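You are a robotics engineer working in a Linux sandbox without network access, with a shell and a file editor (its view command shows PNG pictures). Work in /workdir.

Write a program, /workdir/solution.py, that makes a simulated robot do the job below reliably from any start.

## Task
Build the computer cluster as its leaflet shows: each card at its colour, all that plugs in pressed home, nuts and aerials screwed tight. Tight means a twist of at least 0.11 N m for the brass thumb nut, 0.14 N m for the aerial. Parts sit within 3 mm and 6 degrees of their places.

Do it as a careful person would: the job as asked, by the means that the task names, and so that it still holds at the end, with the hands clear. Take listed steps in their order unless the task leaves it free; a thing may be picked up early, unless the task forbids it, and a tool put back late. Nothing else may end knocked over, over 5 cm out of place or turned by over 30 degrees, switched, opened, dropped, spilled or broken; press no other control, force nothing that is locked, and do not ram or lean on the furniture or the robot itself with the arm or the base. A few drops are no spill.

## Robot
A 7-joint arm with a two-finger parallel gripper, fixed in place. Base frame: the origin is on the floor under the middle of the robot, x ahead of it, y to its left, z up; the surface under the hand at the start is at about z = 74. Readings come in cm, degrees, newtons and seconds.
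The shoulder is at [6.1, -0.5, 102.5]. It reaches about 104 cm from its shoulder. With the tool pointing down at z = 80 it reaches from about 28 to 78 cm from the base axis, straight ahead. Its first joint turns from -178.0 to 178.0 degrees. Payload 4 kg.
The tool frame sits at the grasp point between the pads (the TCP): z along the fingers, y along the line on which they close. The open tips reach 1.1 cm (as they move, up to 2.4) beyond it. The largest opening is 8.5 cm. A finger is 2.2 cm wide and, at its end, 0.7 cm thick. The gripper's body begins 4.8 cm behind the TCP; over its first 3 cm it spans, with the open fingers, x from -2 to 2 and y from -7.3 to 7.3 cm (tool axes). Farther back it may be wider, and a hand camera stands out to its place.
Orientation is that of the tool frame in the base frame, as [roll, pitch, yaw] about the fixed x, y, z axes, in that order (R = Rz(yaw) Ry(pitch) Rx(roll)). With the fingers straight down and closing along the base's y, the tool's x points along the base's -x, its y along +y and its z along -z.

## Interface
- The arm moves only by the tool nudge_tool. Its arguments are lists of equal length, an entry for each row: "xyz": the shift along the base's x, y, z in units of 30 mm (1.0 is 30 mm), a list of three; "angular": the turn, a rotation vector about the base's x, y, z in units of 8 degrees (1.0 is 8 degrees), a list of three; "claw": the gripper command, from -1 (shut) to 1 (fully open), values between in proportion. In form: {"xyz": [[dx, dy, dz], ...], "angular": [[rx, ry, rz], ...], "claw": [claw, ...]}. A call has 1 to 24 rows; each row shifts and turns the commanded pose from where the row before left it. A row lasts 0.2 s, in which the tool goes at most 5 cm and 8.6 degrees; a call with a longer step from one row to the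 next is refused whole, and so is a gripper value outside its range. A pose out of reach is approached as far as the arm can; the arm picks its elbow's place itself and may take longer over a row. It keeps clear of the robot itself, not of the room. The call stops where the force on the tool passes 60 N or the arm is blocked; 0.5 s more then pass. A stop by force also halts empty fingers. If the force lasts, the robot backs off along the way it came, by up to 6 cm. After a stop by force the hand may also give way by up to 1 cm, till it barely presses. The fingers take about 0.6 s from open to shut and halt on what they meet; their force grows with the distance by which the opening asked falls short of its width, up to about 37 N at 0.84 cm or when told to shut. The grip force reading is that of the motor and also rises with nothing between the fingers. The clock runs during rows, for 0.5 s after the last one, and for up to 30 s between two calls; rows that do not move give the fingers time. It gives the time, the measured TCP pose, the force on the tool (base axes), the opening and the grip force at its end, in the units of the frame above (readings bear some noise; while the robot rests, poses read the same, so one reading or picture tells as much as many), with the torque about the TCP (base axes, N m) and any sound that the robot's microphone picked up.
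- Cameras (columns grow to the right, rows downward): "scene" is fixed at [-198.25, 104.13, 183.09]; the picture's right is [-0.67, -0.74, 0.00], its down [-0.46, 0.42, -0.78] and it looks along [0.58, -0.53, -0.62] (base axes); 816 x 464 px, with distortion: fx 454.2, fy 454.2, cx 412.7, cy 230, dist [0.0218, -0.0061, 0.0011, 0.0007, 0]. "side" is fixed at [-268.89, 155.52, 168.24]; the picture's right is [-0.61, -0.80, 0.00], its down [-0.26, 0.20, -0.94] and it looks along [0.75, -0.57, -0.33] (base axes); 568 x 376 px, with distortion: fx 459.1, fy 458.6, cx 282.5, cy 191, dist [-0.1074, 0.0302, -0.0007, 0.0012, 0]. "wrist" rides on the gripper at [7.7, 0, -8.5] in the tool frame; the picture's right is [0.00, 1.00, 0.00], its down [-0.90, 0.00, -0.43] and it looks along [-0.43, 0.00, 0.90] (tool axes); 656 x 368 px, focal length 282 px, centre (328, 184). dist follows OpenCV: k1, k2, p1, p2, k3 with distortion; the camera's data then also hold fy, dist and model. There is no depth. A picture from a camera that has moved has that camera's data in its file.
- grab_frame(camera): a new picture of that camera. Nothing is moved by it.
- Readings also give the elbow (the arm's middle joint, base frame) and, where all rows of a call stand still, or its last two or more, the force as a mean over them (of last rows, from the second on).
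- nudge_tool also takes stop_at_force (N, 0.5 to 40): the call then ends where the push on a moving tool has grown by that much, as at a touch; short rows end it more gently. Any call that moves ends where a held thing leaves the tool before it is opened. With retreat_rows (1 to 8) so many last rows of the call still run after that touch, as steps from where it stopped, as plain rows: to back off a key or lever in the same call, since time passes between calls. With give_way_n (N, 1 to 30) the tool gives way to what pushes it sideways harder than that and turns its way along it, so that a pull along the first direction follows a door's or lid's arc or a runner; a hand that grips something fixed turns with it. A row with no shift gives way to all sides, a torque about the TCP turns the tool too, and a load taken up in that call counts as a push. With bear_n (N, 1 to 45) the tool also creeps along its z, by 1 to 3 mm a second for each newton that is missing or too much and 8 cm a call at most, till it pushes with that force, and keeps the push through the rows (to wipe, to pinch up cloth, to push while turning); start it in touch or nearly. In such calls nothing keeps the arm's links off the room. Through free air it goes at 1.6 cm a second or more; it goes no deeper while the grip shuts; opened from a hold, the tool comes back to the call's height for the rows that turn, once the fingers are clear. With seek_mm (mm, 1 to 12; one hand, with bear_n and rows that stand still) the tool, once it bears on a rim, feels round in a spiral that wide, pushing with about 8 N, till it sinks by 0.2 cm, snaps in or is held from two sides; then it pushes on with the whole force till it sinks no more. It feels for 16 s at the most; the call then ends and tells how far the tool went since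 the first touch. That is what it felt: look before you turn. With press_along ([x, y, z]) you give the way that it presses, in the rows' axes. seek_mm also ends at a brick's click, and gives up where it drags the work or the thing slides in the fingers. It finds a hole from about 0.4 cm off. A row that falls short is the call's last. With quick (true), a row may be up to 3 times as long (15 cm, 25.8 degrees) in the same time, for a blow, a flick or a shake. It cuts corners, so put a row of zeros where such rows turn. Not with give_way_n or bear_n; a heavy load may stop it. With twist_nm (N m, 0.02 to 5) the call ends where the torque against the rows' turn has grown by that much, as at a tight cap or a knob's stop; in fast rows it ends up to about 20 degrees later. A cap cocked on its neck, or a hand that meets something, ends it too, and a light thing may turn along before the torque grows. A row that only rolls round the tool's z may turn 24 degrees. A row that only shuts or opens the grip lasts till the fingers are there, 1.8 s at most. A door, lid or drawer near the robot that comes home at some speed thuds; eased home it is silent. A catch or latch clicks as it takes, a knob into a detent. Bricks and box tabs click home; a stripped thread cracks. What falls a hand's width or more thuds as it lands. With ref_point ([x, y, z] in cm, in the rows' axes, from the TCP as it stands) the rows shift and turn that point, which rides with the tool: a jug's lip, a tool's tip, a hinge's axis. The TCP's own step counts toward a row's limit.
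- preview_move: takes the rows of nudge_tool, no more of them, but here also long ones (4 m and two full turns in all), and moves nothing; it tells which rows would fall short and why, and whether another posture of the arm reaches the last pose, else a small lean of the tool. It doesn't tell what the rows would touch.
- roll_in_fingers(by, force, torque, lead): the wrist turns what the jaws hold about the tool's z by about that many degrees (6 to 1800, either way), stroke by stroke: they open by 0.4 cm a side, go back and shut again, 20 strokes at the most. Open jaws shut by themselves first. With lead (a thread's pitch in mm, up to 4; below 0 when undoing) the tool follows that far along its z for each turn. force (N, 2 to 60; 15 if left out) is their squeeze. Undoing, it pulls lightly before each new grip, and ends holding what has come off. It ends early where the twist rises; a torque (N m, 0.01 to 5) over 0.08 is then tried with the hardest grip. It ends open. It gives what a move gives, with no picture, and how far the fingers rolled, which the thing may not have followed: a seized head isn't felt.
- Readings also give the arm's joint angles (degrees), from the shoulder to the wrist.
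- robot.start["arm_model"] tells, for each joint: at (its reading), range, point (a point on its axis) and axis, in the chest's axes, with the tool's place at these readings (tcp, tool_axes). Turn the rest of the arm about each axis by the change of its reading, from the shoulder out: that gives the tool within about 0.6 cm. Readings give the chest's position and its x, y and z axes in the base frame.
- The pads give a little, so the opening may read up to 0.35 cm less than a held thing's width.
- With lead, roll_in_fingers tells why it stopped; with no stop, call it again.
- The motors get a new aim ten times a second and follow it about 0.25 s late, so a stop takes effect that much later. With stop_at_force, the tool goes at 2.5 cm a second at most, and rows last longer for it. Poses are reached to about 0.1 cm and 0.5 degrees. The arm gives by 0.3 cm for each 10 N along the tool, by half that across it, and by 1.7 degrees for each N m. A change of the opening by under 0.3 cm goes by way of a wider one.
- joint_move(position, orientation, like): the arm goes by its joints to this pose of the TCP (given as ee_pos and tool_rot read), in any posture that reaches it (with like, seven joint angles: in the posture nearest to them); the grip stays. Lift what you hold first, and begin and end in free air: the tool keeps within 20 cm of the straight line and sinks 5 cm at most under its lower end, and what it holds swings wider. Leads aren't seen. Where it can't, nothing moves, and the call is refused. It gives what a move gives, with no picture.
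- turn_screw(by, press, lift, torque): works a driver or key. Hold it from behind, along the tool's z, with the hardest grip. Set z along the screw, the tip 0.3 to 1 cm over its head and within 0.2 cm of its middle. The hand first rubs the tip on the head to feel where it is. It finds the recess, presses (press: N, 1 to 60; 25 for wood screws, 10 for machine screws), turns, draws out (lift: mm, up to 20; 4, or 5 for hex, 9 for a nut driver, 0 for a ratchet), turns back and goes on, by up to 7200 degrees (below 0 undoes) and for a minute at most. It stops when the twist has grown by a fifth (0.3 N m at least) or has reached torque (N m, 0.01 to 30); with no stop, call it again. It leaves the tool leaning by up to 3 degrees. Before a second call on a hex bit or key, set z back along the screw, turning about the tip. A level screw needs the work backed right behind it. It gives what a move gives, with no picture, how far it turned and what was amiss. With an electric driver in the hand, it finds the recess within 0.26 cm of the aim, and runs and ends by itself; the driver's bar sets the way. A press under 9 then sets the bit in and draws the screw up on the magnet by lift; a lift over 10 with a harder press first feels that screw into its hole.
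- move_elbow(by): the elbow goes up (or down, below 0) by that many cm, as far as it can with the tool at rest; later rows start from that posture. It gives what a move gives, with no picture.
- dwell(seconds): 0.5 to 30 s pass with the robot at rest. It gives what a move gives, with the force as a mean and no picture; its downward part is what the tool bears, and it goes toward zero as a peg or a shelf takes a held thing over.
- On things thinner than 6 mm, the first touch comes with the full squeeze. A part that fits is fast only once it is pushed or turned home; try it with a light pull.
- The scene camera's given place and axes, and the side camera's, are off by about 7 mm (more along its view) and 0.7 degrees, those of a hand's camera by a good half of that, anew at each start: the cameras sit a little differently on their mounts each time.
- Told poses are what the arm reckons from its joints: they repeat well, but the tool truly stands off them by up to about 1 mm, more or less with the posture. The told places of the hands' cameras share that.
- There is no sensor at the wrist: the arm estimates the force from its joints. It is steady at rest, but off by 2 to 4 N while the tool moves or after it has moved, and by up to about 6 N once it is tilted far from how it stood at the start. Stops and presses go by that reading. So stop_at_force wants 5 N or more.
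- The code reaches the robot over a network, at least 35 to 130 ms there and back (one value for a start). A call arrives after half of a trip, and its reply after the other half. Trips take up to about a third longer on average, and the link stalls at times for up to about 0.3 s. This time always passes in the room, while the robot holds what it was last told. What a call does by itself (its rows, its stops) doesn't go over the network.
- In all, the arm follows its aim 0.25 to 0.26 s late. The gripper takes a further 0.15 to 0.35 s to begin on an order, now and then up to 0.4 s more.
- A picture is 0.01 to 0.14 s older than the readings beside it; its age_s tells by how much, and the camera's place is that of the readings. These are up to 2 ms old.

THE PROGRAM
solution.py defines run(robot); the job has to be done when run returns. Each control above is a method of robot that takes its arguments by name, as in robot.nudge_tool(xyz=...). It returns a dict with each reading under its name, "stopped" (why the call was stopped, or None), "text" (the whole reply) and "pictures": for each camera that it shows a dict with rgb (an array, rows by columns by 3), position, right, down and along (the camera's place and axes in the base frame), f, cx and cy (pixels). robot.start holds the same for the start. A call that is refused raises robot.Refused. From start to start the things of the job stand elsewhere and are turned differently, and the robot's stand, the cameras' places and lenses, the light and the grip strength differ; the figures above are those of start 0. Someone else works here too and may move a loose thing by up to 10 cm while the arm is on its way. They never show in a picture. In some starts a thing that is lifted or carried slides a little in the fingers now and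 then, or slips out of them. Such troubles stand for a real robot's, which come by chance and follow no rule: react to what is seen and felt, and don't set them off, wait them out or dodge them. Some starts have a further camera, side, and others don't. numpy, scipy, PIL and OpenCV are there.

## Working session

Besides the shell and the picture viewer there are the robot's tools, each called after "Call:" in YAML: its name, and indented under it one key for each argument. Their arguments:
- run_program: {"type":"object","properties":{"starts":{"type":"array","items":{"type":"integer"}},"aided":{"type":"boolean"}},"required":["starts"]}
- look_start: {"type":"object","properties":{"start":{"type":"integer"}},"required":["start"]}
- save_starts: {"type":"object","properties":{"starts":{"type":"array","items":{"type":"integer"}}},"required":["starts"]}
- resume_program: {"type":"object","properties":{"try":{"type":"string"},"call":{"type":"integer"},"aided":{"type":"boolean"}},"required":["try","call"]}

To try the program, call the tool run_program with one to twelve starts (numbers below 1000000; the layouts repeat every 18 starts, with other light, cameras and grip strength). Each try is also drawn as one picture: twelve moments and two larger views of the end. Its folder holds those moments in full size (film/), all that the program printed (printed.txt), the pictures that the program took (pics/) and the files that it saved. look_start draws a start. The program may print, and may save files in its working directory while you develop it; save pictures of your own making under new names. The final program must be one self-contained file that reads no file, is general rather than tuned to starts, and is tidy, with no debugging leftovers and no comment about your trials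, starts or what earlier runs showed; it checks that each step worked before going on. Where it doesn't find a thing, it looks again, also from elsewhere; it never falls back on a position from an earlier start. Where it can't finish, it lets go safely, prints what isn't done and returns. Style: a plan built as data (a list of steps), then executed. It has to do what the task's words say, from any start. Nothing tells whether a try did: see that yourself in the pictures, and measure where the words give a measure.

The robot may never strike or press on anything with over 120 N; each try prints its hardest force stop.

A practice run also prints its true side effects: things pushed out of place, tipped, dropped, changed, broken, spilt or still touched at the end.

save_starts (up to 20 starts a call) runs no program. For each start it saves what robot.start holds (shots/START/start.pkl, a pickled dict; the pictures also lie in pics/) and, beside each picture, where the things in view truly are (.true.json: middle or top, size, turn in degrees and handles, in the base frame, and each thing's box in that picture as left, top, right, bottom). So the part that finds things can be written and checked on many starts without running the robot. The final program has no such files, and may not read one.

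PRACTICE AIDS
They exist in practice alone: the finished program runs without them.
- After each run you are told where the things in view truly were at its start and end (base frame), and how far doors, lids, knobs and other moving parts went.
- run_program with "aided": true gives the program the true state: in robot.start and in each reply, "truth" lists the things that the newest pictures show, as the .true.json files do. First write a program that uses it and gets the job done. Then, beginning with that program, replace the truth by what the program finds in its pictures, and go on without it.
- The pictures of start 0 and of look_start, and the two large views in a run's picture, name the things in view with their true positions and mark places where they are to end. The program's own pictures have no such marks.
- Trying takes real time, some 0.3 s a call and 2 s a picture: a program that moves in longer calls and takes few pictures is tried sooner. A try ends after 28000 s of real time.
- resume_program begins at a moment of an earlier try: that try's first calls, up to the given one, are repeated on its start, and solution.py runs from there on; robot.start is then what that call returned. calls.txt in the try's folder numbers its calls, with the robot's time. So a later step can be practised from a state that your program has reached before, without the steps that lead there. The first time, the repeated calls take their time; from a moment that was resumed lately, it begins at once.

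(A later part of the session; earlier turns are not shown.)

```bash
cd /workdir && cat src/g_grips.py src/h_scout.py
```

```text
# ---------------------------------------------------------------- choosing grips

PAD = np.array([(x, 0, -z) for x in np.arange(-1, 1.1, 0.2) for z in np.arange(0.1, 3.7, 0.2)])


@dataclass(eq=False)
class Grip:
    """A way to hold a part: the tool's pose in the part's frame and the width between the pads."""
    tool: np.ndarray
    width: float
    cost: float = 0.0


@dataclass
class Stance:
    """A grip as used at one place: the part's pose there and how wide the fingers may open."""
    grip: Grip
    at: np.ndarray
    opening: float
    cost: float

    @property
    def tool(self):
        return self.at @ self.grip.tool


def centred(place, grip_tool):
    """A part's pose in the tool's frame, once the shutting pads have squared and centred it."""
    pads = place @ grip_tool @ pose(2 * EZ)
    return pose(-EY * pads[1, 3]) @ aligned(place, pads[:3, 1], EY, pads[:3, 3])


def corner_first(tips, low, high):
    """Poses of slanting finger tips whose leading corner stops just short of a thin box's far face."""
    poses = []
    for axis in (0, 2):
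        way = tips[axis, 2]
        if high[axis] - low[axis] < 2 and 0.4 < abs(way) < 0.9:
            corner = tips[:3, 3].copy()
            corner[axis] = high[axis] - 0.11 if way > 0 else low[axis] + 0.11
            poses.append(pose(corner - 1.1 * tips[:3, 0] * np.sign(tips[axis, 0] * way), tips[:3, :3]))
    return poses


@lru_cache(maxsize=None)
def grips_for(kind):
    """All ways to hold a kind of part, the firmest and most central first."""
    corners = kind.shape.solids[0].corners
    low, high = corners.min(0), corners.max(0)
    inset = min(high[2] - low[2], 2.6) / 2
    heights = {high[2] - inset, (low[2] + high[2]) / 2, low[2] + inset}
    grips = []
    for rank, axis in enumerate(kind.jaws):
        width, half = 2 * high[axis], high[1 - axis]
        offsets = [0] if half < 1.05 else half * np.array([0, -0.35, 0.35, -0.7, 0.7][:3 if half < 1.5 else 5])
        flat = half if kind.symmetry else 0.25
        for angle, offset, height in itertools.product([-7, 7, *range(-180, 180, 15)], offsets, heights):
            aim = pose((offset, 0, height)) @ turn(EY, angle) @ turn(EX, 180)
            depths = [aim @ pose(EZ * depth) for depth in (1.2, 0.85, 0.5, 0.25, 0, -0.25)]
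            for tips in depths + corner_first(aim, np.r_[-half, 0, low[2]], np.r_[half, 0, high[2]]):
                x, _, z = apply(tips, PAD).T
                touching = (abs(x) < flat) & (z > low[2]) & (z < high[2])
                area = touching.sum() * 0.04 * half / flat
                if area > 0.3:
                    cost = (rank + 1.5 / min(area, 5) + 0.5 * min(abs(x[touching].mean()), 3)
                            + 0.1 * (tips - aim)[:3, 3] @ aim[:3, 2] + 0.02 * (high[2] - height))
                    tool = turn(EZ, 90 * (1 - axis)) @ tips @ pose(-EZ * finger_tip(width))
                    grips.append(Grip(tool, width, cost))
                    if kind.symmetry == 1:
                        grips.append(Grip(tool @ turn(EZ, 180), width, cost))
    return sorted(grips, key=lambda grip: grip.cost)


@dataclass(eq=False)
class Site:
    """A place at which a part is to be taken or let go, with the posture wanted there."""
    place: np.ndarray           # the part's pose, in the holder's frame if there is one
    holder: Thing = None
    entry: float = 1.0          # how deep the part enters
    easy_lean: float = 35.0     # the lean that costs as much as a grip across the wide side
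    roll: float = 0.0           # the wrist's best roll

    @property
    def at(self):
        return self.holder.at @ self.place if self.holder else self.place

    def lean_cost(self, lean, skew):
        """The cost of a hand's lean (degrees), with the line on which its fingers close rising by the skew."""
        cost = np.minimum((lean / self.easy_lean) ** 2, 2 + lean / 20) + (skew / 0.2) ** 2
        return np.where((lean < 62) & (abs(skew) < 0.6), cost, np.inf)


class GripPlanner:
    """Finds grips on one part that the arm reaches and that keep the hand off the other things."""

    def __init__(self, arm, kind, others):
        self.arm, self.kind, self.others = arm, kind, others + [(GROUND, pose())]
        self.twins = np.array(kind.twins())
        self.stance = lru_cache(maxsize=None)(self.stance)

    def room(self, opening, tool):
        hand = hand_shape(round(opening, 1))
        gap = clearance(hand, tool, self.others[:-1])
        for distance in (2.5, 5) if gap > 0 else ():
            gap = clearance(hand, withdrawn(tool, distance), self.others[:-1], gap)
        return gap

    def stance(self, grip, site):
        """The best use of a grip at a site, or None."""
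        options = []
        for at in site.at @ self.twins:
            tool = at @ grip.tool
            cost = site.lean_cost(lean_of(tool), tool[2, 1])
            if cost < np.inf and self.arm.reaches(tool) and self.arm.spans(raised(tool, site.entry + 2.5)):
                options.append((cost + 0.3 * ((self.arm.attitude(tool)[0] - site.roll) / 150) ** 2, at, tool))
        best, shut = None, hand_shape(round(grip.width, 1))
        for cost, at, tool in sorted(options, key=lambda option: option[0]):
            if best and cost >= best.cost:
                break
            if clearance(shut, tool, self.others) < 0.08 or clearance(shut, tool, [(self.kind.shape, at)]) < -0.1:
                continue
            for play in (0.9, 0.6, 0.4, 0.25):
                gap = min(play, self.room(grip.width + 2 * play, tool))
                total = cost + 0.25 / max(gap, 1e-3) - 0.25 / 0.9
                if gap > 0.08 and (not best or total < best.cost - 1e-6):
                    best = Stance(grip, at, grip.width + 2 * play, total)
                if gap == play:
                    break
        return best

    def best(self, *sites, limit=np.inf):
        """The cost and the stances of the best grip that serves all the sites, or None."""
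        grips = grips_for(self.kind)
        tools = np.array([grip.tool @ pose(EZ * finger_tip(grip.width)) for grip in grips])
        floors = np.array([grip.cost for grip in grips])
        for site in sites:
            x, y, z, height = np.einsum("tk,gkj->jgt", (site.at @ self.twins)[:, 2], tools)
            costs = site.lean_cost(np.degrees(np.arccos(np.clip(-z, -1, 1))), y)
            floors += np.where(height - 1.1 * abs(x) > TABLE, costs, np.inf).min(1)
        chosen = None
        for tried, index in enumerate(np.argsort(floors)):
            if floors[index] >= limit or (chosen and tried > 60):
                break
            stances = list(itertools.takewhile(bool, (self.stance(grips[index], site) for site in sites)))
            cost = grips[index].cost + sum(stance.cost for stance in stances)
            if len(stances) == len(sites) and cost < limit:
                limit, chosen = cost, (cost, *stances)
        return chosen

# ---------------------------------------------------------------- getting about and looking

CRUISE = TABLE + 11.5       # the least height at which the hand and its load travel
SURVEY = (                  # (azimuth, radius) of a spot, and the camera's (roll, distance, lean)
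    [((azimuth, 62), (150, 43, 18)) for azimuth in (10, 40, 70)]
    + [((azimuth, 68), (80, 34, -10)) for azimuth in (65, 38, 10)]
    + [((azimuth, 42), (0, 38, 0)) for azimuth in (15, 48, 80)])
CALIBRATION = [(-145, 28, -10), (-90, 28, 25), (0, 28, -15), (90, 28, -20), (145, 28, 15)]


def viewpoint(target, bearing, distance, lean):
    """The tool pose from which the camera sees the target clear of the fingers."""
    sight = turn(EY, -15) @ pose(-EZ * distance)
    return hand_pose(target, bearing) @ turn(EY, -lean) @ pose(sight[:3, 3] - NOMINAL_MOUNT[:3, 3])


class Scout:
    """Takes the hand safely over the bench, and finds things with its camera."""

    def __init__(self, arm, scene):
        self.arm, self.scene = arm, scene

    def moving_bodies(self, tool):
        """The hand with its load; an empty one also as it is when it has opened."""
        loads = [(part.kind.shape, tool @ part.place) for part in self.scene.held_by(self.arm)]
        return [(hand_shape(round(self.arm.opening, 1)), tool)] + (loads or [(hand_shape(WIDEST), tool)])

    def above(self, tool, level):
        lowest = min(apply(at, shape.corners)[..., 2].min() for shape, at in self.moving_bodies(tool))
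        return raised(tool, max(0, level - lowest))

    def is_free(self, tool, margin=1.5):
        others = self.scene.bodies(self.arm)
        return all(clearance(shape, at, others, margin) >= margin for shape, at in self.moving_bodies(tool))

    def travel(self, target):
        """Goes over the target by the lowest free way, opening an empty hand as it goes."""
        arm = self.arm
        for level in CRUISE + np.arange(0, 20, 1.5):
            ends = [arm.eased(self.above(tool, level)) for tool in (arm.at, target)]
            path = [arm.eased(tool) for tool in arm.line(*ends, 3.5)]
            if all(map(self.is_free, path)):
                break
        rise = arm.line(arm.at, self.above(arm.at, level), 2.5)
        if apart(arm.at, rise[-1])[0] > 0.3:
            arm.glide(*map(arm.eased, rise[1:]))
        arm.lift_elbow()
        if not self.scene.held_by(arm):
            arm.aperture = WIDEST
        arm.glide(*path[1:])
        distance, angle = apart(arm.at, path[-1])
        if distance > 1.5 or angle > 6:
            debug("unwind", distance, angle, arm.reply["joint angles"])
            arm.glide(self.above(arm.at, level + 10))
            arm.unwind(arm.eased(self.above(target, level + 10)))
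            arm.glide(path[-1])
        if arm.opening < arm.aperture - 0.3:
            arm.nudge()

    def look(self, tool=None):
        if tool is not None:
            self.travel(tool)
        picture = self.arm.robot.grab_frame(camera="wrist")["pictures"]["wrist"]
        return View(picture, self.arm.opening, self.scene.lens)

    def look_at(self, target, roll, distance, lean):
        return self.look(viewpoint(target, bearing_of(target - self.arm.shoulder) + roll, distance, lean))

    def survey(self, shift=0):
        """Views of the whole table, from places that are turned by the shift (degrees)."""
        base = pose([*self.arm.shoulder[:2], TABLE])
        return [self.look_at(apply(base @ turn(EZ, azimuth + shift), EX * radius), *camera)
                for (azimuth, radius), camera in SURVEY]

    def look_round(self, thing, distance, count):
        """Views of a thing's place from several sides that leave it in sight."""
        arm, others = self.arm, self.scene.bodies(thing, self.arm)
        target = thing.middle
        options, middle = [], self.scene.chassis.middle
        bounds = max(42, norm((target - middle)[:2]) + 5)
        for bearing, lean, more in itertools.product(range(0, 360, 20), (-15, 0, 15, 30), (0, 5)):
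            tool = viewpoint(target, bearing, distance + more, lean)
            outliers = apply(tool, [(0, 0, 0), NOMINAL_MOUNT[:3, 3], -EZ * arm.hand_length]) - middle
            if (arm.reaches(tool) and norm(outliers[:, :2], axis=1).max() < bounds
                    and self.above(tool, CRUISE)[2, 3] < tool[2, 3] + 1 and self.is_free(tool, 2)):
                sight = np.linspace(target, (tool @ NOMINAL_MOUNT)[:3, 3], 40)
                room = min(shape.distance(apply(inverse(at), sight[4:]), 2) for shape, at in [(GROUND, pose()), *others])
                options.append((tool, unit(sight[-1] - target), room - more / 15))
        views, sights = [], []
        for _ in range(min(count, len(options))):
            roll = arm.attitude(arm.at)[0]
            merits = [merit - abs(arm.attitude(tool)[0] - roll) / 150 - abs(sight[2] - 0.88)
                      + 4 * min([0.65] + [norm(sight - taken) for taken in sights])
                      for tool, sight, merit in options]
            tool, sight, _ = options.pop(int(np.argmax(merits)))
            sights.append(sight)
            with contextlib.suppress(Setback):
                views.append(self.look(tool))
        return views

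    def take_stock(self):
        """Finds the chassis, calibrates the camera on it, finds all else, and gives the slots' colours."""
        scene = self.scene
        views = self.survey()
        scene.balance_colours(views)
        for shift in (12, 24, None):
            if scene.find_chassis(views, self.arm.shoulder):
                break
            if shift is None:
                raise Setback("the chassis was not found")
            views += self.survey(shift)
        close = [self.look_at(apply(scene.chassis.at, 2 * EZ), *camera) for camera in CALIBRATION]
        scene.calibrate(views + close)
        views += close
        debug("lens", step_between(pose(), scene.lens.offset))
        for thing in [scene.leaflet, *scene.racks]:
            self.spot(thing, views, 36 if thing is scene.leaflet else 48)
        self.spot_parts(views)
        scene.first_clear_spots = scene.clear_spots
        return scene.read_labels(views)

    def take_stock_again(self):
        """Finds the chassis and the loose parts anew, as any of them may have been moved."""
        scene = self.scene
        self.locate(scene.chassis)
        views = self.survey()
        for part in scene.parts:
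            if part.holder is None or part.holder in scene.racks:
                part.place, part.holder, part.missing, part.quality = part.at, None, True, 0
        self.spot_parts(views)

    def spot_parts(self, views):
        scene, centre = self.scene, self.scene.chassis.middle[:2]
        scene.fill_racks(views)
        for part in scene.parts:
            if part.missing:
                self.spot(part, views, 52)
        scene.clear_spots = TableMap(views, scene.bodies(), centre - 45, centre + 45).clear_spots()

    def spot(self, thing, views, span):
        """Notes a thing where the views show it best within a span of the chassis."""
        for score, at in self.scene.sightings(thing, views, self.scene.chassis.middle, span)[:1]:
            if score > 0.7 * SEEN:
                thing.put(at)
            debug("spot", thing, score, at)

    def inspect(self, thing):
        """Looks closely at and round a thing's supposed place, and tells whether it is there."""
        scene, size = self.scene, thing.kind.shape.radius
        views = self.look_round(thing, 20 + 0.5 * size, 3 if thing.imprint and not thing.holder else 2)
        if not views:
            return False
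        if thing.holder:
            return scene.follow(thing, views)
        supposed = [thing.at] + [at for _, at in scene.sightings(thing, views, thing.middle, size + 10)[:1]]
        found = [(0, thing.at)]
        for at, (slack, trust) in itertools.product(supposed, ((ON_TABLE, 1), (ANYHOW, ASKEW))):
            thing.put(at)
            seen = scene.refit(thing, views, slack)
            if seen and scene.may_lie(thing, seen[1]) and (
                    slack is ON_TABLE or clearance(thing.kind.shape, seen[1], scene.bodies(thing)) < 0.4):
                found.append((trust * seen[0], seen[1]))
        score, at = max(found, key=lambda entry: entry[0])
        debug("inspect", thing, score, at, np.array([entry[0] for entry in found[1:]]))
        thing.put(at)
        thing.quality = score
        return score > SEEN

    def locate(self, thing):
        """Makes sure of a thing's pose: where it was, else near there, else anywhere on the table."""
        scene = self.scene
        if not thing.missing and self.inspect(thing):
            return
        last = thing.at
        for shift in ([None] if last is not None else []) + [0, 14]:
            thing.place, thing.holder, thing.missing, thing.quality = last, None, True, 0
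            if shift is None:
                views, centre, span = self.look_round(thing, 30, 4), thing.middle, 25
            else:
                views, centre, span = self.survey(shift), scene.chassis.middle, 60
            scene.fill_racks(views)
            if not thing.missing and self.inspect(thing):
                return
            thing.missing, tried = True, []
            for score, at in scene.sightings(thing, views, centre, span):
                if score > 0.6 * SEEN and len(tried) < 3 and all(norm(at[:2, 3] - spot) > 5 for spot in tried):
                    tried.append(at[:2, 3])
                    thing.put(at)
                    if self.inspect(thing):
                        return
                    thing.missing = True
        thing.place, thing.holder, thing.missing = last, None, True
        raise Setback(f"the {thing.kind.name} was not found")
```

```bash
cd /workdir && cat src/i_builder.py; cat dev/hooks.py; cat build.py
```

```text
# ---------------------------------------------------------------- the plan

PITCH = 0.08    # of the threads


@dataclass
class Step:
    """One part to put in: its seat on the chassis, how deep it enters, and how it is made fast."""
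    kind: Kind
    seat: tuple
    entry: float
    plug_force: float = 0.0     # N, for a part that plugs in
    twist: float = 0.0          # N m, for a part that is screwed on
    turns: int = 0              # of its thread
    search: int = 3             # mm, how far to feel round for the opening

    @property
    def top(self):
        """The middle of the seated part's top."""
        return self.seat + EZ * self.kind.shape.high[2]


def make_plan(slots):
    """The leaflet's steps in their order, given the slot for each colour of card."""
    return [
        Step(POWER, (-5.2, -6.9, 1.15), entry=0.75, plug_force=30),
        Step(RADIO, (5.2, -6.9, 1.15), entry=0.75, plug_force=30),
        Step(FILTER, (-13.4, 0, BOARD_TOP), entry=1.55),
        Step(FAN, (-10.2, 0, BOARD_TOP), entry=1.55),
        *(Step(DRIVE, (x, 0, BOARD_TOP), entry=2.15, plug_force=20) for x in (13.4, 10.4)),
        *(Step(CARDS[colour], (x, 0, 1.2), entry=4.25, plug_force=30, search=0) for colour, x in slots.items()),
        Step(BAR, (0, -1.4, 9.6), entry=1.4),
        *(Step(NUT, (*post, 10.4), entry=0.6, twist=0.17, turns=6) for post in POSTS),
        *(Step(STICK, (x, 1.4, 8.8), entry=0.75, plug_force=22) for x in SLOTS),
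        *(Step(AERIAL, (*jack, 3.0), entry=0.8, twist=0.2, turns=3) for jack in JACKS),
    ]


# ---------------------------------------------------------------- carrying it out

ATTEMPTS = 10
HOVER = 0.5     # how far over the table a part may be let go, if the fingers reach beyond it


class Builder:
    """Carries out the steps of a plan."""

    def __init__(self, robot, plan):
        self.arm = Arm(robot)
        self.scene = Scene(step.kind for step in plan)
        self.scout = Scout(self.arm, self.scene)
        self.held_width = 0.0

    @property
    def holds(self):
        return abs(self.arm.opening - self.held_width) < 0.4

    def planner(self, part):
        return GripPlanner(self.arm, part.kind, self.scene.bodies(part))

    def seat(self, step):
        """Where the part is let go: in its seat, or on the start of its thread."""
        place = raised(pose(step.seat), step.turns * PITCH)
        return Site(place, self.scene.chassis, step.entry, easy_lean=20, roll=80 if step.twist else 0)

    def upright_over(self, point, bearings, opening, *without):
        """A free, upright pose with the finger tips at a point of the chassis, or None."""
        arm, others = self.arm, self.scene.bodies(*without)
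        tools = [self.scene.chassis.at @ hand_pose(point + EZ * finger_tip(opening), bearing) for bearing in bearings]
        free = [tool for tool in tools if arm.reaches(raised(tool, 2))
                and clearance(hand_shape(opening), tool, others) > 0.3]
        return min(free, key=lambda tool: abs(arm.attitude(tool)[0] - arm.attitude(arm.at)[0]), default=None)

    def bring_within_reach(self, plan):
        """Slides the chassis a little by its rails, if an upright hand does not reach all its seats."""
        arm, chassis = self.arm, self.scene.chassis
        tools = [hand_pose(step.top + EZ * (0 if step.twist else 4.5), 0) for step in plan]
        others = self.scene.bodies(chassis)
        room = clearance(CHASSIS.shape, chassis.at, others, 3)
        shifts, turns = np.arange(-3, 3.1, 0.5), np.radians(np.arange(-12, 13, 2))
        moves = [(x, y, 0, 0, 0, yaw) for x in shifts for y in shifts for yaw in turns if np.hypot(x, y) < 3.1]
        places = (moved(chassis.at, move) for move in sorted(moves, key=lambda move: norm([*move[:2], 20 * move[5]])))
        goal = next((at for at in places if all(arm.spans(at @ tool) for tool in tools)
                     and clearance(CHASSIS.shape, at, others, 3) >= room), chassis.at)
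        debug("reach", step_between(chassis.at, goal))
        tool = self.upright_over(np.array([SLOTS[1], 0, RAIL_TOP - 0.5]), (0, 180), WIDEST)
        if tool is None or np.allclose(goal, chassis.at):
            return
        self.scout.travel(raised(tool, 2))
        arm.creep(raised(tool, 2), tool)
        arm.set_opening(0)
        try:
            arm.glide(goal @ inverse(chassis.at) @ arm.at, stride=0.3, stop_at_force=30)
        finally:
            self.let_go(WIDEST)
            chassis.put(goal)
        self.scout.locate(chassis)

    def pick(self, part, stance):
        """Grips a part as the stance says, after a last look at it."""
        arm, scene = self.arm, self.scene
        view = self.scout.look(withdrawn(stance.tool, 5))
        for other in scene.held_by(part.holder) if part.holder in scene.racks else ():
            if other is not part and norm(other.middle - part.middle) < 5:
                scene.follow(other, [view])
        if not scene.follow(part, [view]) or apart(part.at @ stance.grip.tool, stance.tool)[0] > 1:
            self.scout.locate(part)
            raise Setback("it was not where it had been seen")
        tool = part.at @ stance.grip.tool
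        arm.set_opening(stance.opening)
        arm.creep(withdrawn(tool, 4), tool)
        self.take_hold(part, stance.grip)

    def take_hold(self, part, grip):
        """Shuts the fingers on a part, checks its width, and lifts it clear."""
        arm, scene = self.arm, self.scene
        place, opening = inverse(arm.at) @ part.at, arm.aperture
        arm.set_opening(0)
        debug("gripped", part, grip.width, arm.opening)
        if not -0.4 < arm.opening - grip.width < 0.3:
            self.let_go(opening)
            self.scout.locate(part)
            raise Setback("the fingers did not close on it as they should")
        between = centred(place, grip.tool)
        upright = pose(part.at[:3, 3] - apply(arm.at, between[:3, 3])) @ arm.at if part.holder else arm.at
        part.place, part.holder, self.held_width = between, arm, arm.opening
        part.imprint = Imprint(self.scout.look(), part.kind.shape, between, arm.at, scene.bodies(part))
        debug("imprinted", part)
        arm.glide(upright, raised(upright, 3), stride=0.8)

    def let_go(self, opening):
        self.arm.set_opening(opening)
        for part in self.scene.held_by(self.arm):
            part.put(part.at)
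            part.quality = 0
        self.arm.glide(withdrawn(self.arm.at, 4), stride=1.5)

    def table_sites(self, part):
        """The sites on a clear spot at which a part is upright, and those at which it lies."""
        spot = self.scene.clear_spot(part, self.arm.shoulder)
        upright, *lying = [[Site(spot @ turn(EZ, yaw) @ rest) for yaw in range(0, 360, 45)]
                           for rest in part.kind.rests]
        return upright, sorted(sum(lying, []), key=lambda site: round(apply(site.at, part.kind.shape.middle)[2], 1))

    def stopovers(self, part):
        """The sites at which a part can be left on its way: upright ones, and ones where it lies."""
        upright, lying = self.table_sites(part)
        pockets = [Site(inverse(holder.at) @ at, holder, holder.kind.shape.high[2] + TABLE - at[2, 3])
                   for holder, at in self.scene.free_pockets(part.kind)]
        return upright if part.kind.stands else pockets, lying

    def route(self, part, goal):
        """The stance in which to grip a part, and the site to take it to: the goal, or one on the way there."""
        planner, start = self.planner(part), Site(part.at)
        direct = planner.best(start, goal)
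        if direct and (lean_of(direct[2].tool) < 20 or not part.kind.stands):
            return direct, goal
        anyhow = planner.best(start)
        if not anyhow:
            part.quality = 0
            raise Setback("no grip was found for it")
        upright, lying = self.stopovers(part)

        def moves(sites):
            found = [(chosen, site) for site in sites if (chosen := planner.best(start, site))]
            return sorted(found, key=lambda move: move[0][0])

        def choices():
            yield from moves(upright)
            yield from moves([goal])
            turns = moves(Site(raised(site.at, HOVER)) for site in lying
                          if np.greater(apart(site.at, start.at), (3, 20)).any())
            yield from (move for move in turns for onward in [goal, *upright]
                        if planner.best(Site(raised(move[1].at, -HOVER)), onward))
            yield from (move for move in turns if move[1].at[2, :3] @ start.at[2, :3] < 0.9)

        return next(choices(), (anyhow, None))

    def fetch(self, part, goal):
        """Picks a part up, and gives the site to take it to, or None if it has to be put down first."""
        if part.missing or not (part.holder or part.quality):
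            self.scout.locate(part)
        chosen, site = self.route(part, goal)
        debug("plan", part, chosen, "goal" if site is goal else site and site.at[2, :3], site and site.at[:2, 3])
        part.put(chosen[1].at, part.holder)
        self.pick(part, chosen[1])
        return site

    def set_straight(self, part):
        """Lets the held part settle on the table between loose fingers, and grips it as it was gripped first."""
        arm, grip = self.arm, Grip(inverse(part.imprint.place), self.held_width)
        stances = filter(None, (self.stance_for(part, site) for site in self.table_sites(part)[0]))
        stance = min(stances, key=lambda stance: stance.cost, default=None)
        if not stance:
            return
        self.touch_down(stance.tool)
        arm.set_opening(grip.width + 0.45)
        part.put(stance.at)
        if not self.scene.follow_along(part, self.scout.look()):
            self.let_go(grip.width + 2)
            raise Setback("it did not settle upright")
        arm.creep(part.at @ grip.tool)
        self.take_hold(part, grip)

    def touch_down(self, tool):
        self.scout.travel(raised(tool, 3))
        self.arm.glide(raised(tool, 3), stride=2, stop_at_force=15)
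        self.arm.touch(raised(tool, -1.5))

    def stance_for(self, part, site):
        return self.planner(part).stance(Grip(inverse(part.place), self.held_width), site)

    def put_in(self, part, site, plug_force=0, search=3):
        """Brings the held part over a site, feels it in and lets go."""
        arm, scene = self.arm, self.scene
        stance = self.stance_for(part, site)
        if not stance:
            raise Setback("it cannot be put there as it is held")
        twin = inverse(site.at) @ stance.at
        self.scout.travel(raised(stance.tool, site.entry + 2.5))
        for rise in (1.8, 0.7):
            view = self.scout.look()
            if not self.holds:
                raise Setback("it has left the fingers")
            scene.follow_in_fingers(part, view)
            if site.holder and (not scene.follow(site.holder, [view]) or apart(site.at @ twin, stance.at)[0] > 1):
                self.scout.locate(site.holder)
                raise Setback(f"the {site.holder.kind.name} was not where it had been seen")
            arm.creep(raised(site.at @ twin @ inverse(part.place), site.entry + rise))
        debug("before", part, site.at)
        self.feel_in(part, site, plug_force, search)
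        self.let_go(stance.opening)
        part.put(site.at @ twin, site.holder)

    def feel_in(self, part, site, plug_force, search):
        """Lowers the held part till it bears, feels round for the opening if need be, and presses a plug in."""
        arm = self.arm

        def entered():
            offset = (part.at - site.at)[:3, 3]
            debug("seek", part, offset, arm.reply)
            return -0.7 < offset[2] < 0.55 * site.entry and norm(offset[:2]) < 0.45

        arm.touch(raised(arm.at, (site.at - part.at)[2, 3] - 0.4))
        if not site.holder:
            return
        if search and not entered():
            arm.nudge(bear_n=plug_force or TOUCH, seek_mm=search, press_along=[0, 0, -1])
        if entered() and plug_force and not arm.latched:
            arm.nudge(np.zeros((8, 6)), bear_n=plug_force, press_along=[0, 0, -1])
        if not entered() and not (plug_force and arm.latched):
            arm.glide(raised(arm.at, 1.5), stride=1)
            raise Setback("it did not go in")

    def confirm(self, part):
        """Checks by sight that a part is in its place on the chassis."""
        scene, view = self.scene, self.scout.look(self.arm.at)
        if not scene.follow(scene.chassis, [view]):
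            self.scout.locate(scene.chassis)
        if not scene.shows(part, [view]) and not scene.shows(part, self.scout.look_round(part, 20, 2)):
            part.put(part.at)
            raise Setback("it is not in its place")

    def press_down(self, part, step):
        """Presses on a part with the shut fingers, and checks by its snap or its height that it is home."""
        arm = self.arm
        tool = self.upright_over(step.top, range(0, 360, 45), 0, part)
        if tool is None:
            raise Setback("there is no room to press on it")
        self.scout.travel(raised(tool, 3))
        arm.set_opening(0)
        arm.glide(raised(tool, 2.5))
        arm.touch(raised(tool, -0.8))
        if step.plug_force:
            arm.nudge(np.zeros((10, 6)), bear_n=step.plug_force)
        excess = arm.at[2, 3] - tool[2, 3]
        debug("pressed", part, excess, arm.reply.get("heard"), arm.reply["contact_force"])
        arm.glide(raised(arm.at, 3), stride=1.5)
        if not (arm.latched if step.plug_force else abs(excess) < 0.3):
            part.put(raised(part.at, excess))
            raise Setback("it is not home")

    def tighten(self, part, step):
        """Screws on a part that stands on its thread, till the twist is reached."""
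        arm = self.arm
        chosen = self.planner(part).best(Site(part.at, entry=-1, easy_lean=0.1, roll=80))
        if not chosen or lean_of(chosen[1].tool) > 2:
            raise Setback("the upright hand does not get to it")
        stance = chosen[1]
        self.scout.travel(withdrawn(stance.tool, 4))
        arm.set_opening(stance.opening)
        arm.creep(withdrawn(stance.tool, 1.5), stance.tool)
        turns, tight = 0, False
        while not tight and turns < step.turns + 4:
            arm.creep(raised(stance.tool, -PITCH * min(turns, step.turns)))
            reply = arm.call("roll_in_fingers", by=480, torque=step.twist, lead=10 * PITCH)
            debug("roll", part, step_between(stance.tool, arm.at)[:3], reply)
            if arm.opening < stance.grip.width:
                break
            turns += max(reply["fingers rolled"], 60) / 360
            tight = "torque asked" in str(reply["stopped"])
        self.let_go(stance.opening)
        if not tight:
            raise Setback("it did not come tight")
        part.place = pose(step.seat)

    def attempt(self, part, step, failures):
        arm, seat = self.arm, self.seat(step)
        search = min(step.search + failures, 7) if step.search or failures > 3 else 0
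        if part.holder is arm and not part.kind.stands and abs(part.place[1, 0]) > 0.9:
            self.set_straight(part)
        if part.holder is arm and (part.kind.stands or not self.stance_for(part, seat)):
            self.put_aside()
        for _ in range(5):
            if part.holder is self.scene.chassis:
                break
            site = seat if part.holder is arm else self.fetch(part, seat)
            if site:
                self.put_in(part, site, step.plug_force * (site is seat), search)
            else:
                self.put_aside()
        else:
            raise Setback("it could not be turned upright")
        self.confirm(part)
        if step.twist:
            self.tighten(part, step)
        elif not self.arm.latched:
            self.press_down(part, step)

    def put_aside(self):
        """Puts down what the fingers hold: upright, else lying, else just as it hangs."""
        arm = self.arm
        for part in self.scene.held_by(arm):
            for sites in self.stopovers(part):
                options = [(stance.cost, site) for site in sites
                           if part.holder is arm and (stance := self.stance_for(part, site))]
                with contextlib.suppress(Setback):
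                    if options:
                        self.put_in(part, min(options, key=lambda option: option[0])[1], search=0)
                self.check_hold()
            if part.holder is arm:
                spot = self.scene.clear_spot(part, arm.shoulder)[:3, 3]
                self.touch_down(self.scout.above(hand_pose(spot, bearing_of(spot - arm.shoulder)), TABLE))
                self.let_go(self.held_width + 2)

    def check_hold(self):
        """Notes a part that has left the fingers as missing below the hand."""
        for part in self.scene.held_by(self.arm):
            self.arm.nudge()
            if not self.holds:
                part.put(pose([*part.middle[:2], TABLE]))
                part.missing = True

    def carry_out(self, step):
        """Does a step, trying again and in other ways where it does not work."""
        scene = self.scene
        part = min((part for part in scene.parts if part.kind is step.kind and part.holder is not scene.chassis),
                   key=lambda part: part.missing)
        self.arm.latched = False
        for failures in range(ATTEMPTS):
            try:
                if failures in (4, 7):
                    self.put_aside()
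                    self.scout.take_stock_again()
                return self.attempt(part, step, failures)
            except Setback as setback:
                print(f"{part.kind.name}: {setback}")
                debug("SETBACK", part, setback)
                self.check_hold()
        raise Setback(f"the {part.kind.name} could not be put in")

    def stand_clear(self):
        with contextlib.suppress(Setback):
            self.put_aside()
        with contextlib.suppress(Setback):
            self.scout.travel(self.scout.above(self.arm.at, TABLE + 25))


def run(robot):
    plan = make_plan(dict(zip(CARDS, SLOTS)))
    builder = Builder(robot, plan)
    try:
        plan = make_plan(builder.scout.take_stock())
        debug("step", 0, builder)
        with contextlib.suppress(Setback):
            builder.bring_within_reach(plan)
        while plan:
            debug("step", 19 - len(plan), builder)
            builder.carry_out(plan[0])
            plan.pop(0)
        print("The cluster is built.")
    except Setback as setback:
        print(f"Stopped, as {setback}. Not done:", ", ".join(step.kind.name for step in plan))
    builder.stand_clear()
# development hooks: logging, saving views and states
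import pickle,time,os,resource
np.set_printoptions(suppress=True,linewidth=200,precision=2)
DEV=dict(truth=[],calls=0,pics=0,t=0,log=open('log.txt','w'),t0=time.time())
TN={'chassis':'cluster chassis','fan':'cluster fan','drive':'storage drive','thumb nut':'brass thumb nut',**{c+' card':c+' computer card' for c in CARDS}}
class Proxy:
    def __init__(s,r): s._r=r; s.start=r.start; s.Refused=r.Refused
    def __getattr__(s,n):
        f=getattr(s._r,n)
        def g(**kw):
            if n=='nudge_tool' and DEV.get('drop') is not None:
                k=DEV['drop']; m=len(kw['claw']); DEV['drop']-=m
                if k<m or 'stop_at_force' in kw:
                    k=min(k,m-1); DEV['drop']=None; c=min(1,2*(DEV['w']+1.5)/8.5-1); Z=[[0,0,0]]*3
                    f(xyz=(kw['xyz']+Z)[:k+4][:24],angular=(kw['angular']+Z)[:k+4][:24],claw=([-1]*k+[c]*4)[:24]); DEV['calls']+=2
                    d=dict(f(xyz=Z[:1],angular=Z[:1],claw=[-1])); d['stopped']='DROPPED'; DEV['w']=d['grip_width']; log('DROPPED',d['ee_pos']); return d
            d=f(**kw); DEV['calls']+=1
            if 'truth' in d: DEV['truth']=d['truth']
            if n=='grab_frame':
                p=dict(d['pictures']['wrist']); p['rgb']=cv2.imencode('.png',p['rgb'])[1]
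                with open('views.pkl','ab') as o: pickle.dump(dict(p=p,w=DEV.get('w',8.5),truth=d.get('truth'),call=DEV['calls'],state=state(DEV['b']) if 'b' in DEV else None),o)
                DEV['pics']+=1
            elif 'time_s' in d:
                DEV['t']=d['time_s']; DEV['w']=d['grip_width']
                if (d.get('heard') or d['stopped']) and 'bear_n' not in kw and n!='roll_in_fingers' and (d.get('heard') or kw.get('stop_at_force')!=TOUCH): log('  !',n,d.get('heard'),(d['stopped'] or '')[:60],d['ee_pos'],d['contact_force'],d['grip_width'])
            return d
        return g
PLAN=make_plan(dict(zip(CARDS, SLOTS)))
def things(b): s=b.scene; return [s.chassis,s.leaflet,*s.racks,*s.parts]
def state(b,full=False):
    T=things(b); H=T+[b.arm]
    return dict(clear=b.scene.clear_spots if full else None,lens=(b.scene.lens.offset,b.scene.lens.gain),arm=b.arm.at,aperture=b.arm.aperture,things=[{**{k:v for k,v in vars(t).items() if k not in('kind','holder','imprint')},'imprint':bool(t.imprint) or None,'holder':None if t.holder is None else H.index(t.holder)} for t in T])
def restore(b,st):
    T=things(b); H=T+[b.arm]; b.scene.lens.offset,b.scene.lens.gain=st['lens']; b.arm.aperture=st['aperture']; b.scene.first_clear_spots=b.scene.clear_spots=st.get('clear')
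    for t,d in zip(T,st['things']): vars(t).update(d); t.holder=None if d['holder'] is None else H[d['holder']]
def log(*a): print('%4d p%d c%d'%(DEV['t'],DEV['pics']-1,DEV['calls']),*[('%.2f'%x if isinstance(x,float) else x) for x in a],file=DEV['log'],flush=True)
def terr(th,at):
    k=th.kind; m=apply(at,(0,0,5.6) if k is CHASSIS else k.shape.middle); L=[t for t in DEV['truth'] if t['name']==TN.get(k.name,k.name)]
    if not L: return ''
    t=min(L,key=lambda t:norm(m-t['centre'])); return 'ERR %s yaw%.0f tilt%.0f/%d'%(m-t['centre'],(bearing_of(at[:3,0])-t['yaw']+90)%180-90,np.degrees(np.arccos(min(1,at[2,2]))),t['tilt'])
def debug(tag,*a):
    if tag=='step':
        if a[0]>=LAST: raise Setback('enough')
        DEV['b']=a[1]; pickle.dump(state(a[1],True),open('state%d.pkl'%a[0],'wb')); log('=== STEP',a[0],PLAN[a[0]].kind.name if a[0]<len(PLAN) else '','real %d cpu %d mem %d'%(time.time()-DEV['t0'],time.process_time(),resource.getrusage(0).ru_maxrss/1024))
    elif tag in('follow','pocket','spot','inspect','held','confirm'):
        th,score,at=a[:3]
        if at is None: return log(tag,th.kind.name,'hidden')
        d=step_between(th.at if th.place is not None else at,at); R=th.holder.at[:3,:3] if th.holder else np.eye(3)
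        log(tag,th.kind.name,float(score),*(['at',apply(at,th.kind.shape.middle),at[2,:3]] if tag in('spot','inspect') else []),'d',d[:3]@R,np.round(np.degrees(d[3:]@R),1),terr(th,at),*a[3:])
    elif tag=='plan':
        c=a[1]; log(tag,a[0].kind.name,c and 'cost %.2f w%.1f grip %s '%(c[0],c[1].grip.width,apply(c[1].grip.tool,EZ*finger_tip(c[1].grip.width)))+' | '.join('lean%.0f roll%.0f open%.1f c%.2f'%(lean_of(s.tool),DEV['b'].arm.attitude(s.tool)[0],s.opening,s.cost) for s in c[1:]),*a[2:])
    elif tag=='imprinted':
        if DROP and id(a[0]) not in DEV:
            DEV[id(a[0])]=1; rng=DEV.setdefault('rng',np.random.default_rng(int(abs(DEV['b'].arm.at[0,3])*1000)))
            if rng.random()<DROP: DEV['drop']=int(rng.integers(2,22))
        if FAKE and id(a[0]) not in DEV:
            DEV[id(a[0])]=1; arm=DEV['b'].arm; rng=DEV.setdefault('rng',np.random.default_rng(int(arm.at[0,3]*100))); w=arm.opening; at0=arm.at
            z,ang=rng.uniform(.2,.3 if a[0].kind in(BAR,NUT) else .6),rng.uniform(-6,6); P=pose(EZ*rng.uniform(0,2)); S=P@pose(EZ*z)@turn(EY,ang)@inverse(P)
            arm.set_opening(w+.6); arm.creep(at0@inverse(S)); arm.set_opening(0); S=inverse(arm.at)@at0
            log('FAKE',a[0].kind.name,z,ang,step_between(a[0].place,S@a[0].place)[:3]); pickle.dump(S,open('fake%d.pkl'%(DEV['pics']-1),'wb'))
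            arm.glide(raised(arm.at,3),stride=.8); g=arm.glide
            def once(*a,**k): del arm.glide
            arm.glide=once
    elif tag=='before': log(tag,a[0].kind.name,step_between(a[1],a[0].at)[:3],terr(a[0],a[0].at))
    elif tag in('seek','roll'):
        r=a[2]
        if DEV.get('last') is r: return
        DEV['last']=r; log(tag,a[0].kind.name,a[1],(r['stopped'] or '')[:60].replace('stopped in row 1: ',''),r.get('heard'),r.get('the tool went since the first touch',r.get('fingers rolled')),'F',r['contact_force'],'w',r['grip_width'],'j7',r['joint angles'][6],terr(a[0],a[0].at))
    else: log(tag,*[x.kind.name if isinstance(x,Thing) else x for x in a])
_run=run
def run(robot):
    try:
        if not RESUME: return _run(Proxy(robot))
        b=Builder(Proxy(robot),PLAN); restore(b,pickle.load(open('/workdir/runs/%s/state%d.pkl'%RESUME[:2],'rb')))
        for n in range(RESUME[1],RESUME[2]):
            debug('step',n,b)
            if n==0: b.bring_within_reach(PLAN)
            try: b.carry_out(PLAN[n])
            except Setback as e: print('FAILED',n,e); break
        else: debug('step',RESUME[2],b)
        b.stand_clear()
    finally: log('end real %d'%(time.time()-DEV['t0']))

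if os.environ.get('SKIP') or SKIP:
    ATTEMPTS=SKIP; _co=Builder.carry_out
    def co(self,step):
        if step.kind is STICK and not any(p.kind in CARDS.values() and abs(p.place[0,3]-step.seat[0])<1 for p in self.scene.held_by(self.scene.chassis)): return
        if step.kind is NUT and not any(p.kind is BAR for p in self.scene.held_by(self.scene.chassis)): return
        try: _co(self,step)
        except Setback as e: print('SKIPPED',e); log('SKIPPED',e); self.put_aside()
    Builder.carry_out=co

if DROP: Builder.tighten=lambda *a:None
if DROP:
    import builtins
    def print(*a,**k):
        if 'file' in k or 'SKIP' in str(a[0]): builtins.print(*a,**k)
import os,sys,glob,re
src='\n'.join(open(f).read() for f in sorted(glob.glob('/workdir/src/*.py')))
if sys.argv[1:2]==['final']:
    src=''.join(l for l in src.splitlines(True) if not l.lstrip().startswith('debug('))
else:
    a=sys.argv[1:]; src+=''.join('\n%s=%s'%(k,os.environ.get(k,v)) for k,v in (('LAST',99),('SKIP',0),('DROP',0),('FAKE',0)))+'\nRESUME=%r\n'%((a[0],int(a[1]),int(a[2])) if a else None,)+open('/workdir/dev/hooks.py').read()
    if a: print([l for l in open('/workdir/runs/%s/log.txt'%a[0]) if '=== STEP %s '%a[1] in l])
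compile(src,'solution.py','exec'); open('/workdir/solution.py','w').write(src); print(len(src.splitlines()),'lines')
```

```bash
cd /workdir/dev && cat D.py L.sh ed.py pics.py ov.py u14.py u15.py | head -150; ls ../runs; df -h /workdir | tail -1
```

```text
import pickle,sys,types,time,glob,os
os.environ.setdefault('OMP_NUM_THREADS','1'); os.environ.setdefault('OPENBLAS_NUM_THREADS','1')
for f in sorted(glob.glob('/workdir/src/*.py')): exec(compile(open(f).read(),f,'exec'))
from mont import mont
U=np.array([1,-1,0])/2**.5; V=np.array([1,1,0])/2**.5
np.set_printoptions(suppress=True,linewidth=200,precision=3)
def uvz(u,v,z): return U*u+V*v+EZ*z
STARTS=[0,1,2,3,4,5,6,8,9,10,12,13,14,15]
NAMES={'cluster chassis':CHASSIS,'dust filter':FILTER,'cluster fan':FAN,'locking bar':BAR,'boot stick':STICK,'storage drive':DRIVE,'power module':POWER,'radio module':RADIO,'brass thumb nut':NUT,'aerial':AERIAL,**{c+' computer card':k for c,k in CARDS.items()}}
def true_pose(t):
    k=NAMES[t['name']]; R=turn(EZ,t['yaw'])
    if 'card' in t['name']: R=R@turn(EY,2.7)
    if t['tilt']>80: R=R@turn(EX,90)
    return pose(t['centre'])@R@pose(-k.shape.middle if k is not CHASSIS else (0,0,-5.6))
def dataset(n,cal=True):
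    S=pickle.load(open('/workdir/data/s%d.pkl'%n,'rb')); lens=Lens(); c=np.vstack([s['pictures']['wrist']['rgb'][::4,::4].reshape(-1,3) for s in S[:6]]).astype(np.float32); c=c[(c[:,1]>1.04*c[:,0])&(c[:,1]<1.35*c[:,0])&(c[:,1]>70)]; lens.gain=np.float32(MAT[:3])/np.median(c,0)
    if cal: lens.offset=pickle.load(open('/workdir/data/cal.pkl','rb'))[n][0]
    Vs=[]; T=[]
    for s in S:
        v=View(s['pictures']['wrist'],s['read']['grip_width'],lens); v.tag=s['tag']; v.truth=s['truth']; Vs.append(v)
        if v.tag in('survey','cal'):
            for t in s['truth']:
                if t['name'] in NAMES and not any(t['name']==q['name'] and norm(np.subtract(t['centre'],q['centre']))<1 for q in T): T.append(t)
    return Vs,[(NAMES[t['name']],true_pose(t)) for t in T]
def draw(v,bodies,others=[],scale=3,pad=12,reach=2,size=None):
    outs=[(Outline(v,s,a,bodies[:i]+bodies[i+1:]+others,3),a) for i,(s,a) in enumerate(bodies)]
    px=[v.project(apply(at,o.points)) for o,at in outs]; allp=np.vstack(px)
    if not len(allp): return np.zeros((10,10,3),np.uint8)
    lo=np.maximum(allp.min(0)-pad,0).astype(int); hi=(allp.max(0)+pad).astype(int); crop=v.rgb[lo[1]:hi[1],lo[0]:hi[0],::-1]
    if size: scale=min(size[0]/crop.shape[1],size[1]/crop.shape[0])
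    im=cv2.resize(crop,None,fx=scale,fy=scale,interpolation=cv2.INTER_CUBIC); im=(255*(im/255.)**0.75).astype(np.uint8)
    for (o,at),p in zip(outs,px):
        off,w=o.match(at,reach)
        for q,a,b in zip(p,off,w): cv2.circle(im,tuple(np.round(((q-lo+.5)*scale-.5)*16).astype(int).tolist()),14,(0,255,0) if b>0 and abs(a)<.7 else (255,0,255),-1,cv2.LINE_AA,4)
    return np.ascontiguousarray(im[::-1,::-1])
def show(ims,cols,labels=None,name='a'): cv2.imwrite('/workdir/v/%s.png'%name,mont(ims,cols,1,labels))

def full_truth(n,T):
    cal=pickle.load(open('/workdir/data/cal.pkl','rb')); tr=[a for k,a in T if k is CHASSIS][0]; T=[(k,pose(cal[n][1][:3,3]-tr[:3,3])@a) for k,a in T]
    f=[a for k,a in T if k is FILTER][0]; f=pose(np.r_[f[:2,3],74])@turn(EZ,-45)
    return T+[(RACKS[k],f@pose((x-29.3,y-8.58,0))) for k,(x,y) in enumerate(((-26.53,6.53),(26.5,8.58),(-26.53,-13),(31,-1.98),(26.5,-13.03)))]
def err(k,a,T):
    L=[(norm(apply(a,k.shape.middle)-apply(b,k.shape.middle)),min(apart(a@t,b)[1] for t in k.twins(2))) for q,b in T if q is k]
    return min(L) if L else (-1,-1)

class FakeArm:
    at=None
def load_run(name):
    L=[]
    with open('/workdir/runs/%s/views.pkl'%name,'rb') as f:
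        while True:
            try: L.append(pickle.load(f))
            except EOFError: return L
KIT=[POWER,RADIO,FILTER,FAN,DRIVE,DRIVE,*CARDS.values(),BAR,NUT,NUT,*[STICK]*4,AERIAL,AERIAL]
def scene_of(st):
    s=Scene(KIT); arm=FakeArm(); arm.at=st['arm']; T=[s.chassis,s.leaflet,*s.racks,*s.parts]; H=T+[arm]; s.lens.offset,s.lens.gain=st['lens']
    for t,d in zip(T,st['things']): vars(t).update(d); t.holder=None if d['holder'] is None else H[d['holder']]
    s.arm=arm; return s
def view_of(rec,lens):
    p=dict(rec['p']); p['rgb']=cv2.imdecode(p['rgb'],1); v=View(p,rec['w'],lens); v.truth=rec['truth']; return v
HOOK=[lambda *a:None]
def debug(*a): HOOK[0](*a)
class FakeRobot:
    class Refused(Exception): pass
    def __init__(s,n): s.start=pickle.load(open('/workdir/shots/%d/start.pkl'%(n%18),'rb'))
PLAN=make_plan(dict(zip(CARDS, SLOTS)))
def builder_of(st,n=0):
    b=Builder(FakeRobot(n),PLAN); s=b.scene; b.arm.at=st['arm']; T=[s.chassis,s.leaflet,*s.racks,*s.parts]; H=T+[b.arm]; s.lens.offset,s.lens.gain=st['lens']; s.first_clear_spots=s.clear_spots=st.get('clear')
    for t,d in zip(T,st['things']): vars(t).update(d); t.holder=None if d['holder'] is None else H[d['holder']]
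    return b
def state_of(run,n): return pickle.load(open('/workdir/runs/%s/state%d.pkl'%(run.replace('_','_start'),n),'rb'))
#!/bin/bash
# L.sh run from to [grep]
awk "/=== STEP $2 /,/=== STEP $3 /" /workdir/runs/${1/_/_start}/log.txt | grep -E "${4:-.}" | tr -s ' ' | sed -e 's/stopped in row [0-9]*: the force on the tool changed by as mu[a-z ]*/TOUCH /' -e 's/-0\. /0 /g; s/-0\.\]/0]/g; s/\[ /[/g; s/ \]/]/g; s/ c[0-9]* / /; s/\(\.[0-9][0-9]\)[0-9]*/\1/g; s/\b0\.\([0-9]\)/.\1/g; s/None/-/g' | cut -c1-170
def sub(f,a,b,n=1):
    import glob
    f=glob.glob('/workdir/src/%s*.py'%f)[0] if len(f)==1 else f
    s=open(f).read(); assert s.count(a)>=1,(f,a); s=s.replace(a,b) if n==0 else s.replace(a,b,n); open(f,'w').write(s)
def between(f,a,b,new):
    import glob
    f=glob.glob('/workdir/src/%s*.py'%f)[0] if len(f)==1 else f
    s=open(f).read(); i=s.index(a); j=s.index(b,i+1) if b else len(s); open(f,'w').write(s[:i]+new+s[j:])
from D import *
# usage: pics.py cols run:pic ...
ims=[];lab=[];C={}
for a in sys.argv[2:]:
    r,ps=a.split(':'); r=r.replace('_','_start'); L=C.setdefault(r,None) or load_run(r)
    for p in ps.split(','):
        ims.append(np.ascontiguousarray(cv2.imdecode(L[int(p)]['p']['rgb'],1)[::-1,::-1,::-1])); lab.append(a.split(':')[0]+':'+p)
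c=int(sys.argv[1]); k=min(1,2.1/c)
show([cv2.resize(i,None,fx=k,fy=k,interpolation=cv2.INTER_AREA) for i in ims],c,lab)
from D import *
# usage: ov.py cols run:pic[:partindex] ...   overlay of the held part (or given part) as the program believed it
ims=[];lab=[];C={}
cols=int(sys.argv[1])
for a in sys.argv[2:]:
    f=a.split(':'); r=f[0].replace('_','_start')
    if r not in C: C[r]=load_run(r)
    for p in f[1].split(','):
        rec=C[r][int(p)]; s=scene_of(rec['state']); v=view_of(rec,s.lens)
        part=s.parts[int(f[2])] if len(f)>2 else s.held_by(s.arm)[0]
        ims.append(draw(v,[(part.kind.shape,part.at)],s.bodies(part),pad=28,size=(1300//cols,520))); lab.append(f[0]+':'+p)
show(ims,cols,lab)
from D import *
# finder on logged views: run first last partindex
r,a,b,k=sys.argv[1],*map(int,sys.argv[2:5]); L=load_run(r.replace('_','_start')); s=scene_of(L[a]['state']); V=[view_of(x,s.lens) for x in L[a:b+1]]; p=s.parts[k]; p.imprint=True
s.first_clear_spots=state_of(r,0)['clear']; t=time.time(); S=s.sightings(p,V,p.middle,25); print(time.time()-t,[(t['centre'],t['tilt']) for v in V for t in v.truth if NAMES.get(t['name']) is p.kind][:4])
for sc,at in S[:5]: print('%.2f'%sc,apply(at,p.kind.shape.middle),at[2,:3])
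show([draw(v,[(p.kind.shape,S[0][1])],s.bodies(p),pad=28,size=(330,330)) for v in V],4)
from D import *
import collections
for r,n,p,k,st in pickle.load(open('/workdir/data/%s.pkl'%sys.argv[1],'rb')):
    b=builder_of(st,int(r.split('start')[1])); s=b.scene; part=s.parts[k]; C=collections.Counter()
    if c:=b.planner(part).best(Site(part.at)): print(r[9:],n,'OK %.1f lean %.0f w%.1f'%(c[0],lean_of(c[1].tool),c[1].grip.width)); continue
    T=[t for t in [s.chassis,s.leaflet,*s.racks,*s.parts] if not t.missing and t is not part]
    for g in grips_for(part.kind)[::3]:
        for tw in part.kind.twins(90):
            tool=part.at@tw@g.tool; h=hand_shape(round(g.width,1))
            if Site(part.at).lean_cost(lean_of(tool),tool[2,1])==np.inf: continue
            if clearance(h,tool,[(GROUND,pose())])<.08: C['ground']+=1
            elif clearance(h,tool,[(part.kind.shape,part.at@tw)])<-.1: C['self']+=1
            elif not b.arm.reaches(tool): C['reach']+=1
            else: C['+'.join(t.kind.name for t in T if clearance(hand_shape(round(g.width+.5,1)),tool,[(t.kind.shape,t.at)])<.08)]+=1
    print(r[9:],n,part.kind.name,dict(C))
002_start12
003_start11
004_start11
005_start11
006_start11
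007_start11
008_start11
009_start11
010_start11
011_start0
011_start1
011_start2
012_start10
012_start12
012_start13
012_start14
012_start15
012_start3
012_start4
012_start5
012_start6
012_start7
012_start8
012_start9
013_start4
013_start8
014_start18
014_start19
014_start20
014_start21
014_start22
014_start23
014_start24
014_start25
014_start27
014_start28
014_start29
014_start31
015_start18
015_start21
015_start23
015_start24
015_start25
015_start28
015_start29
015_start31
016_start24
016_start29
017_start100
017_start101
017_start102
017_start103
017_start104
017_start105
017_start106
017_start107
017_start108
/dev/vda        252G  4.4G   77G   6% /
```

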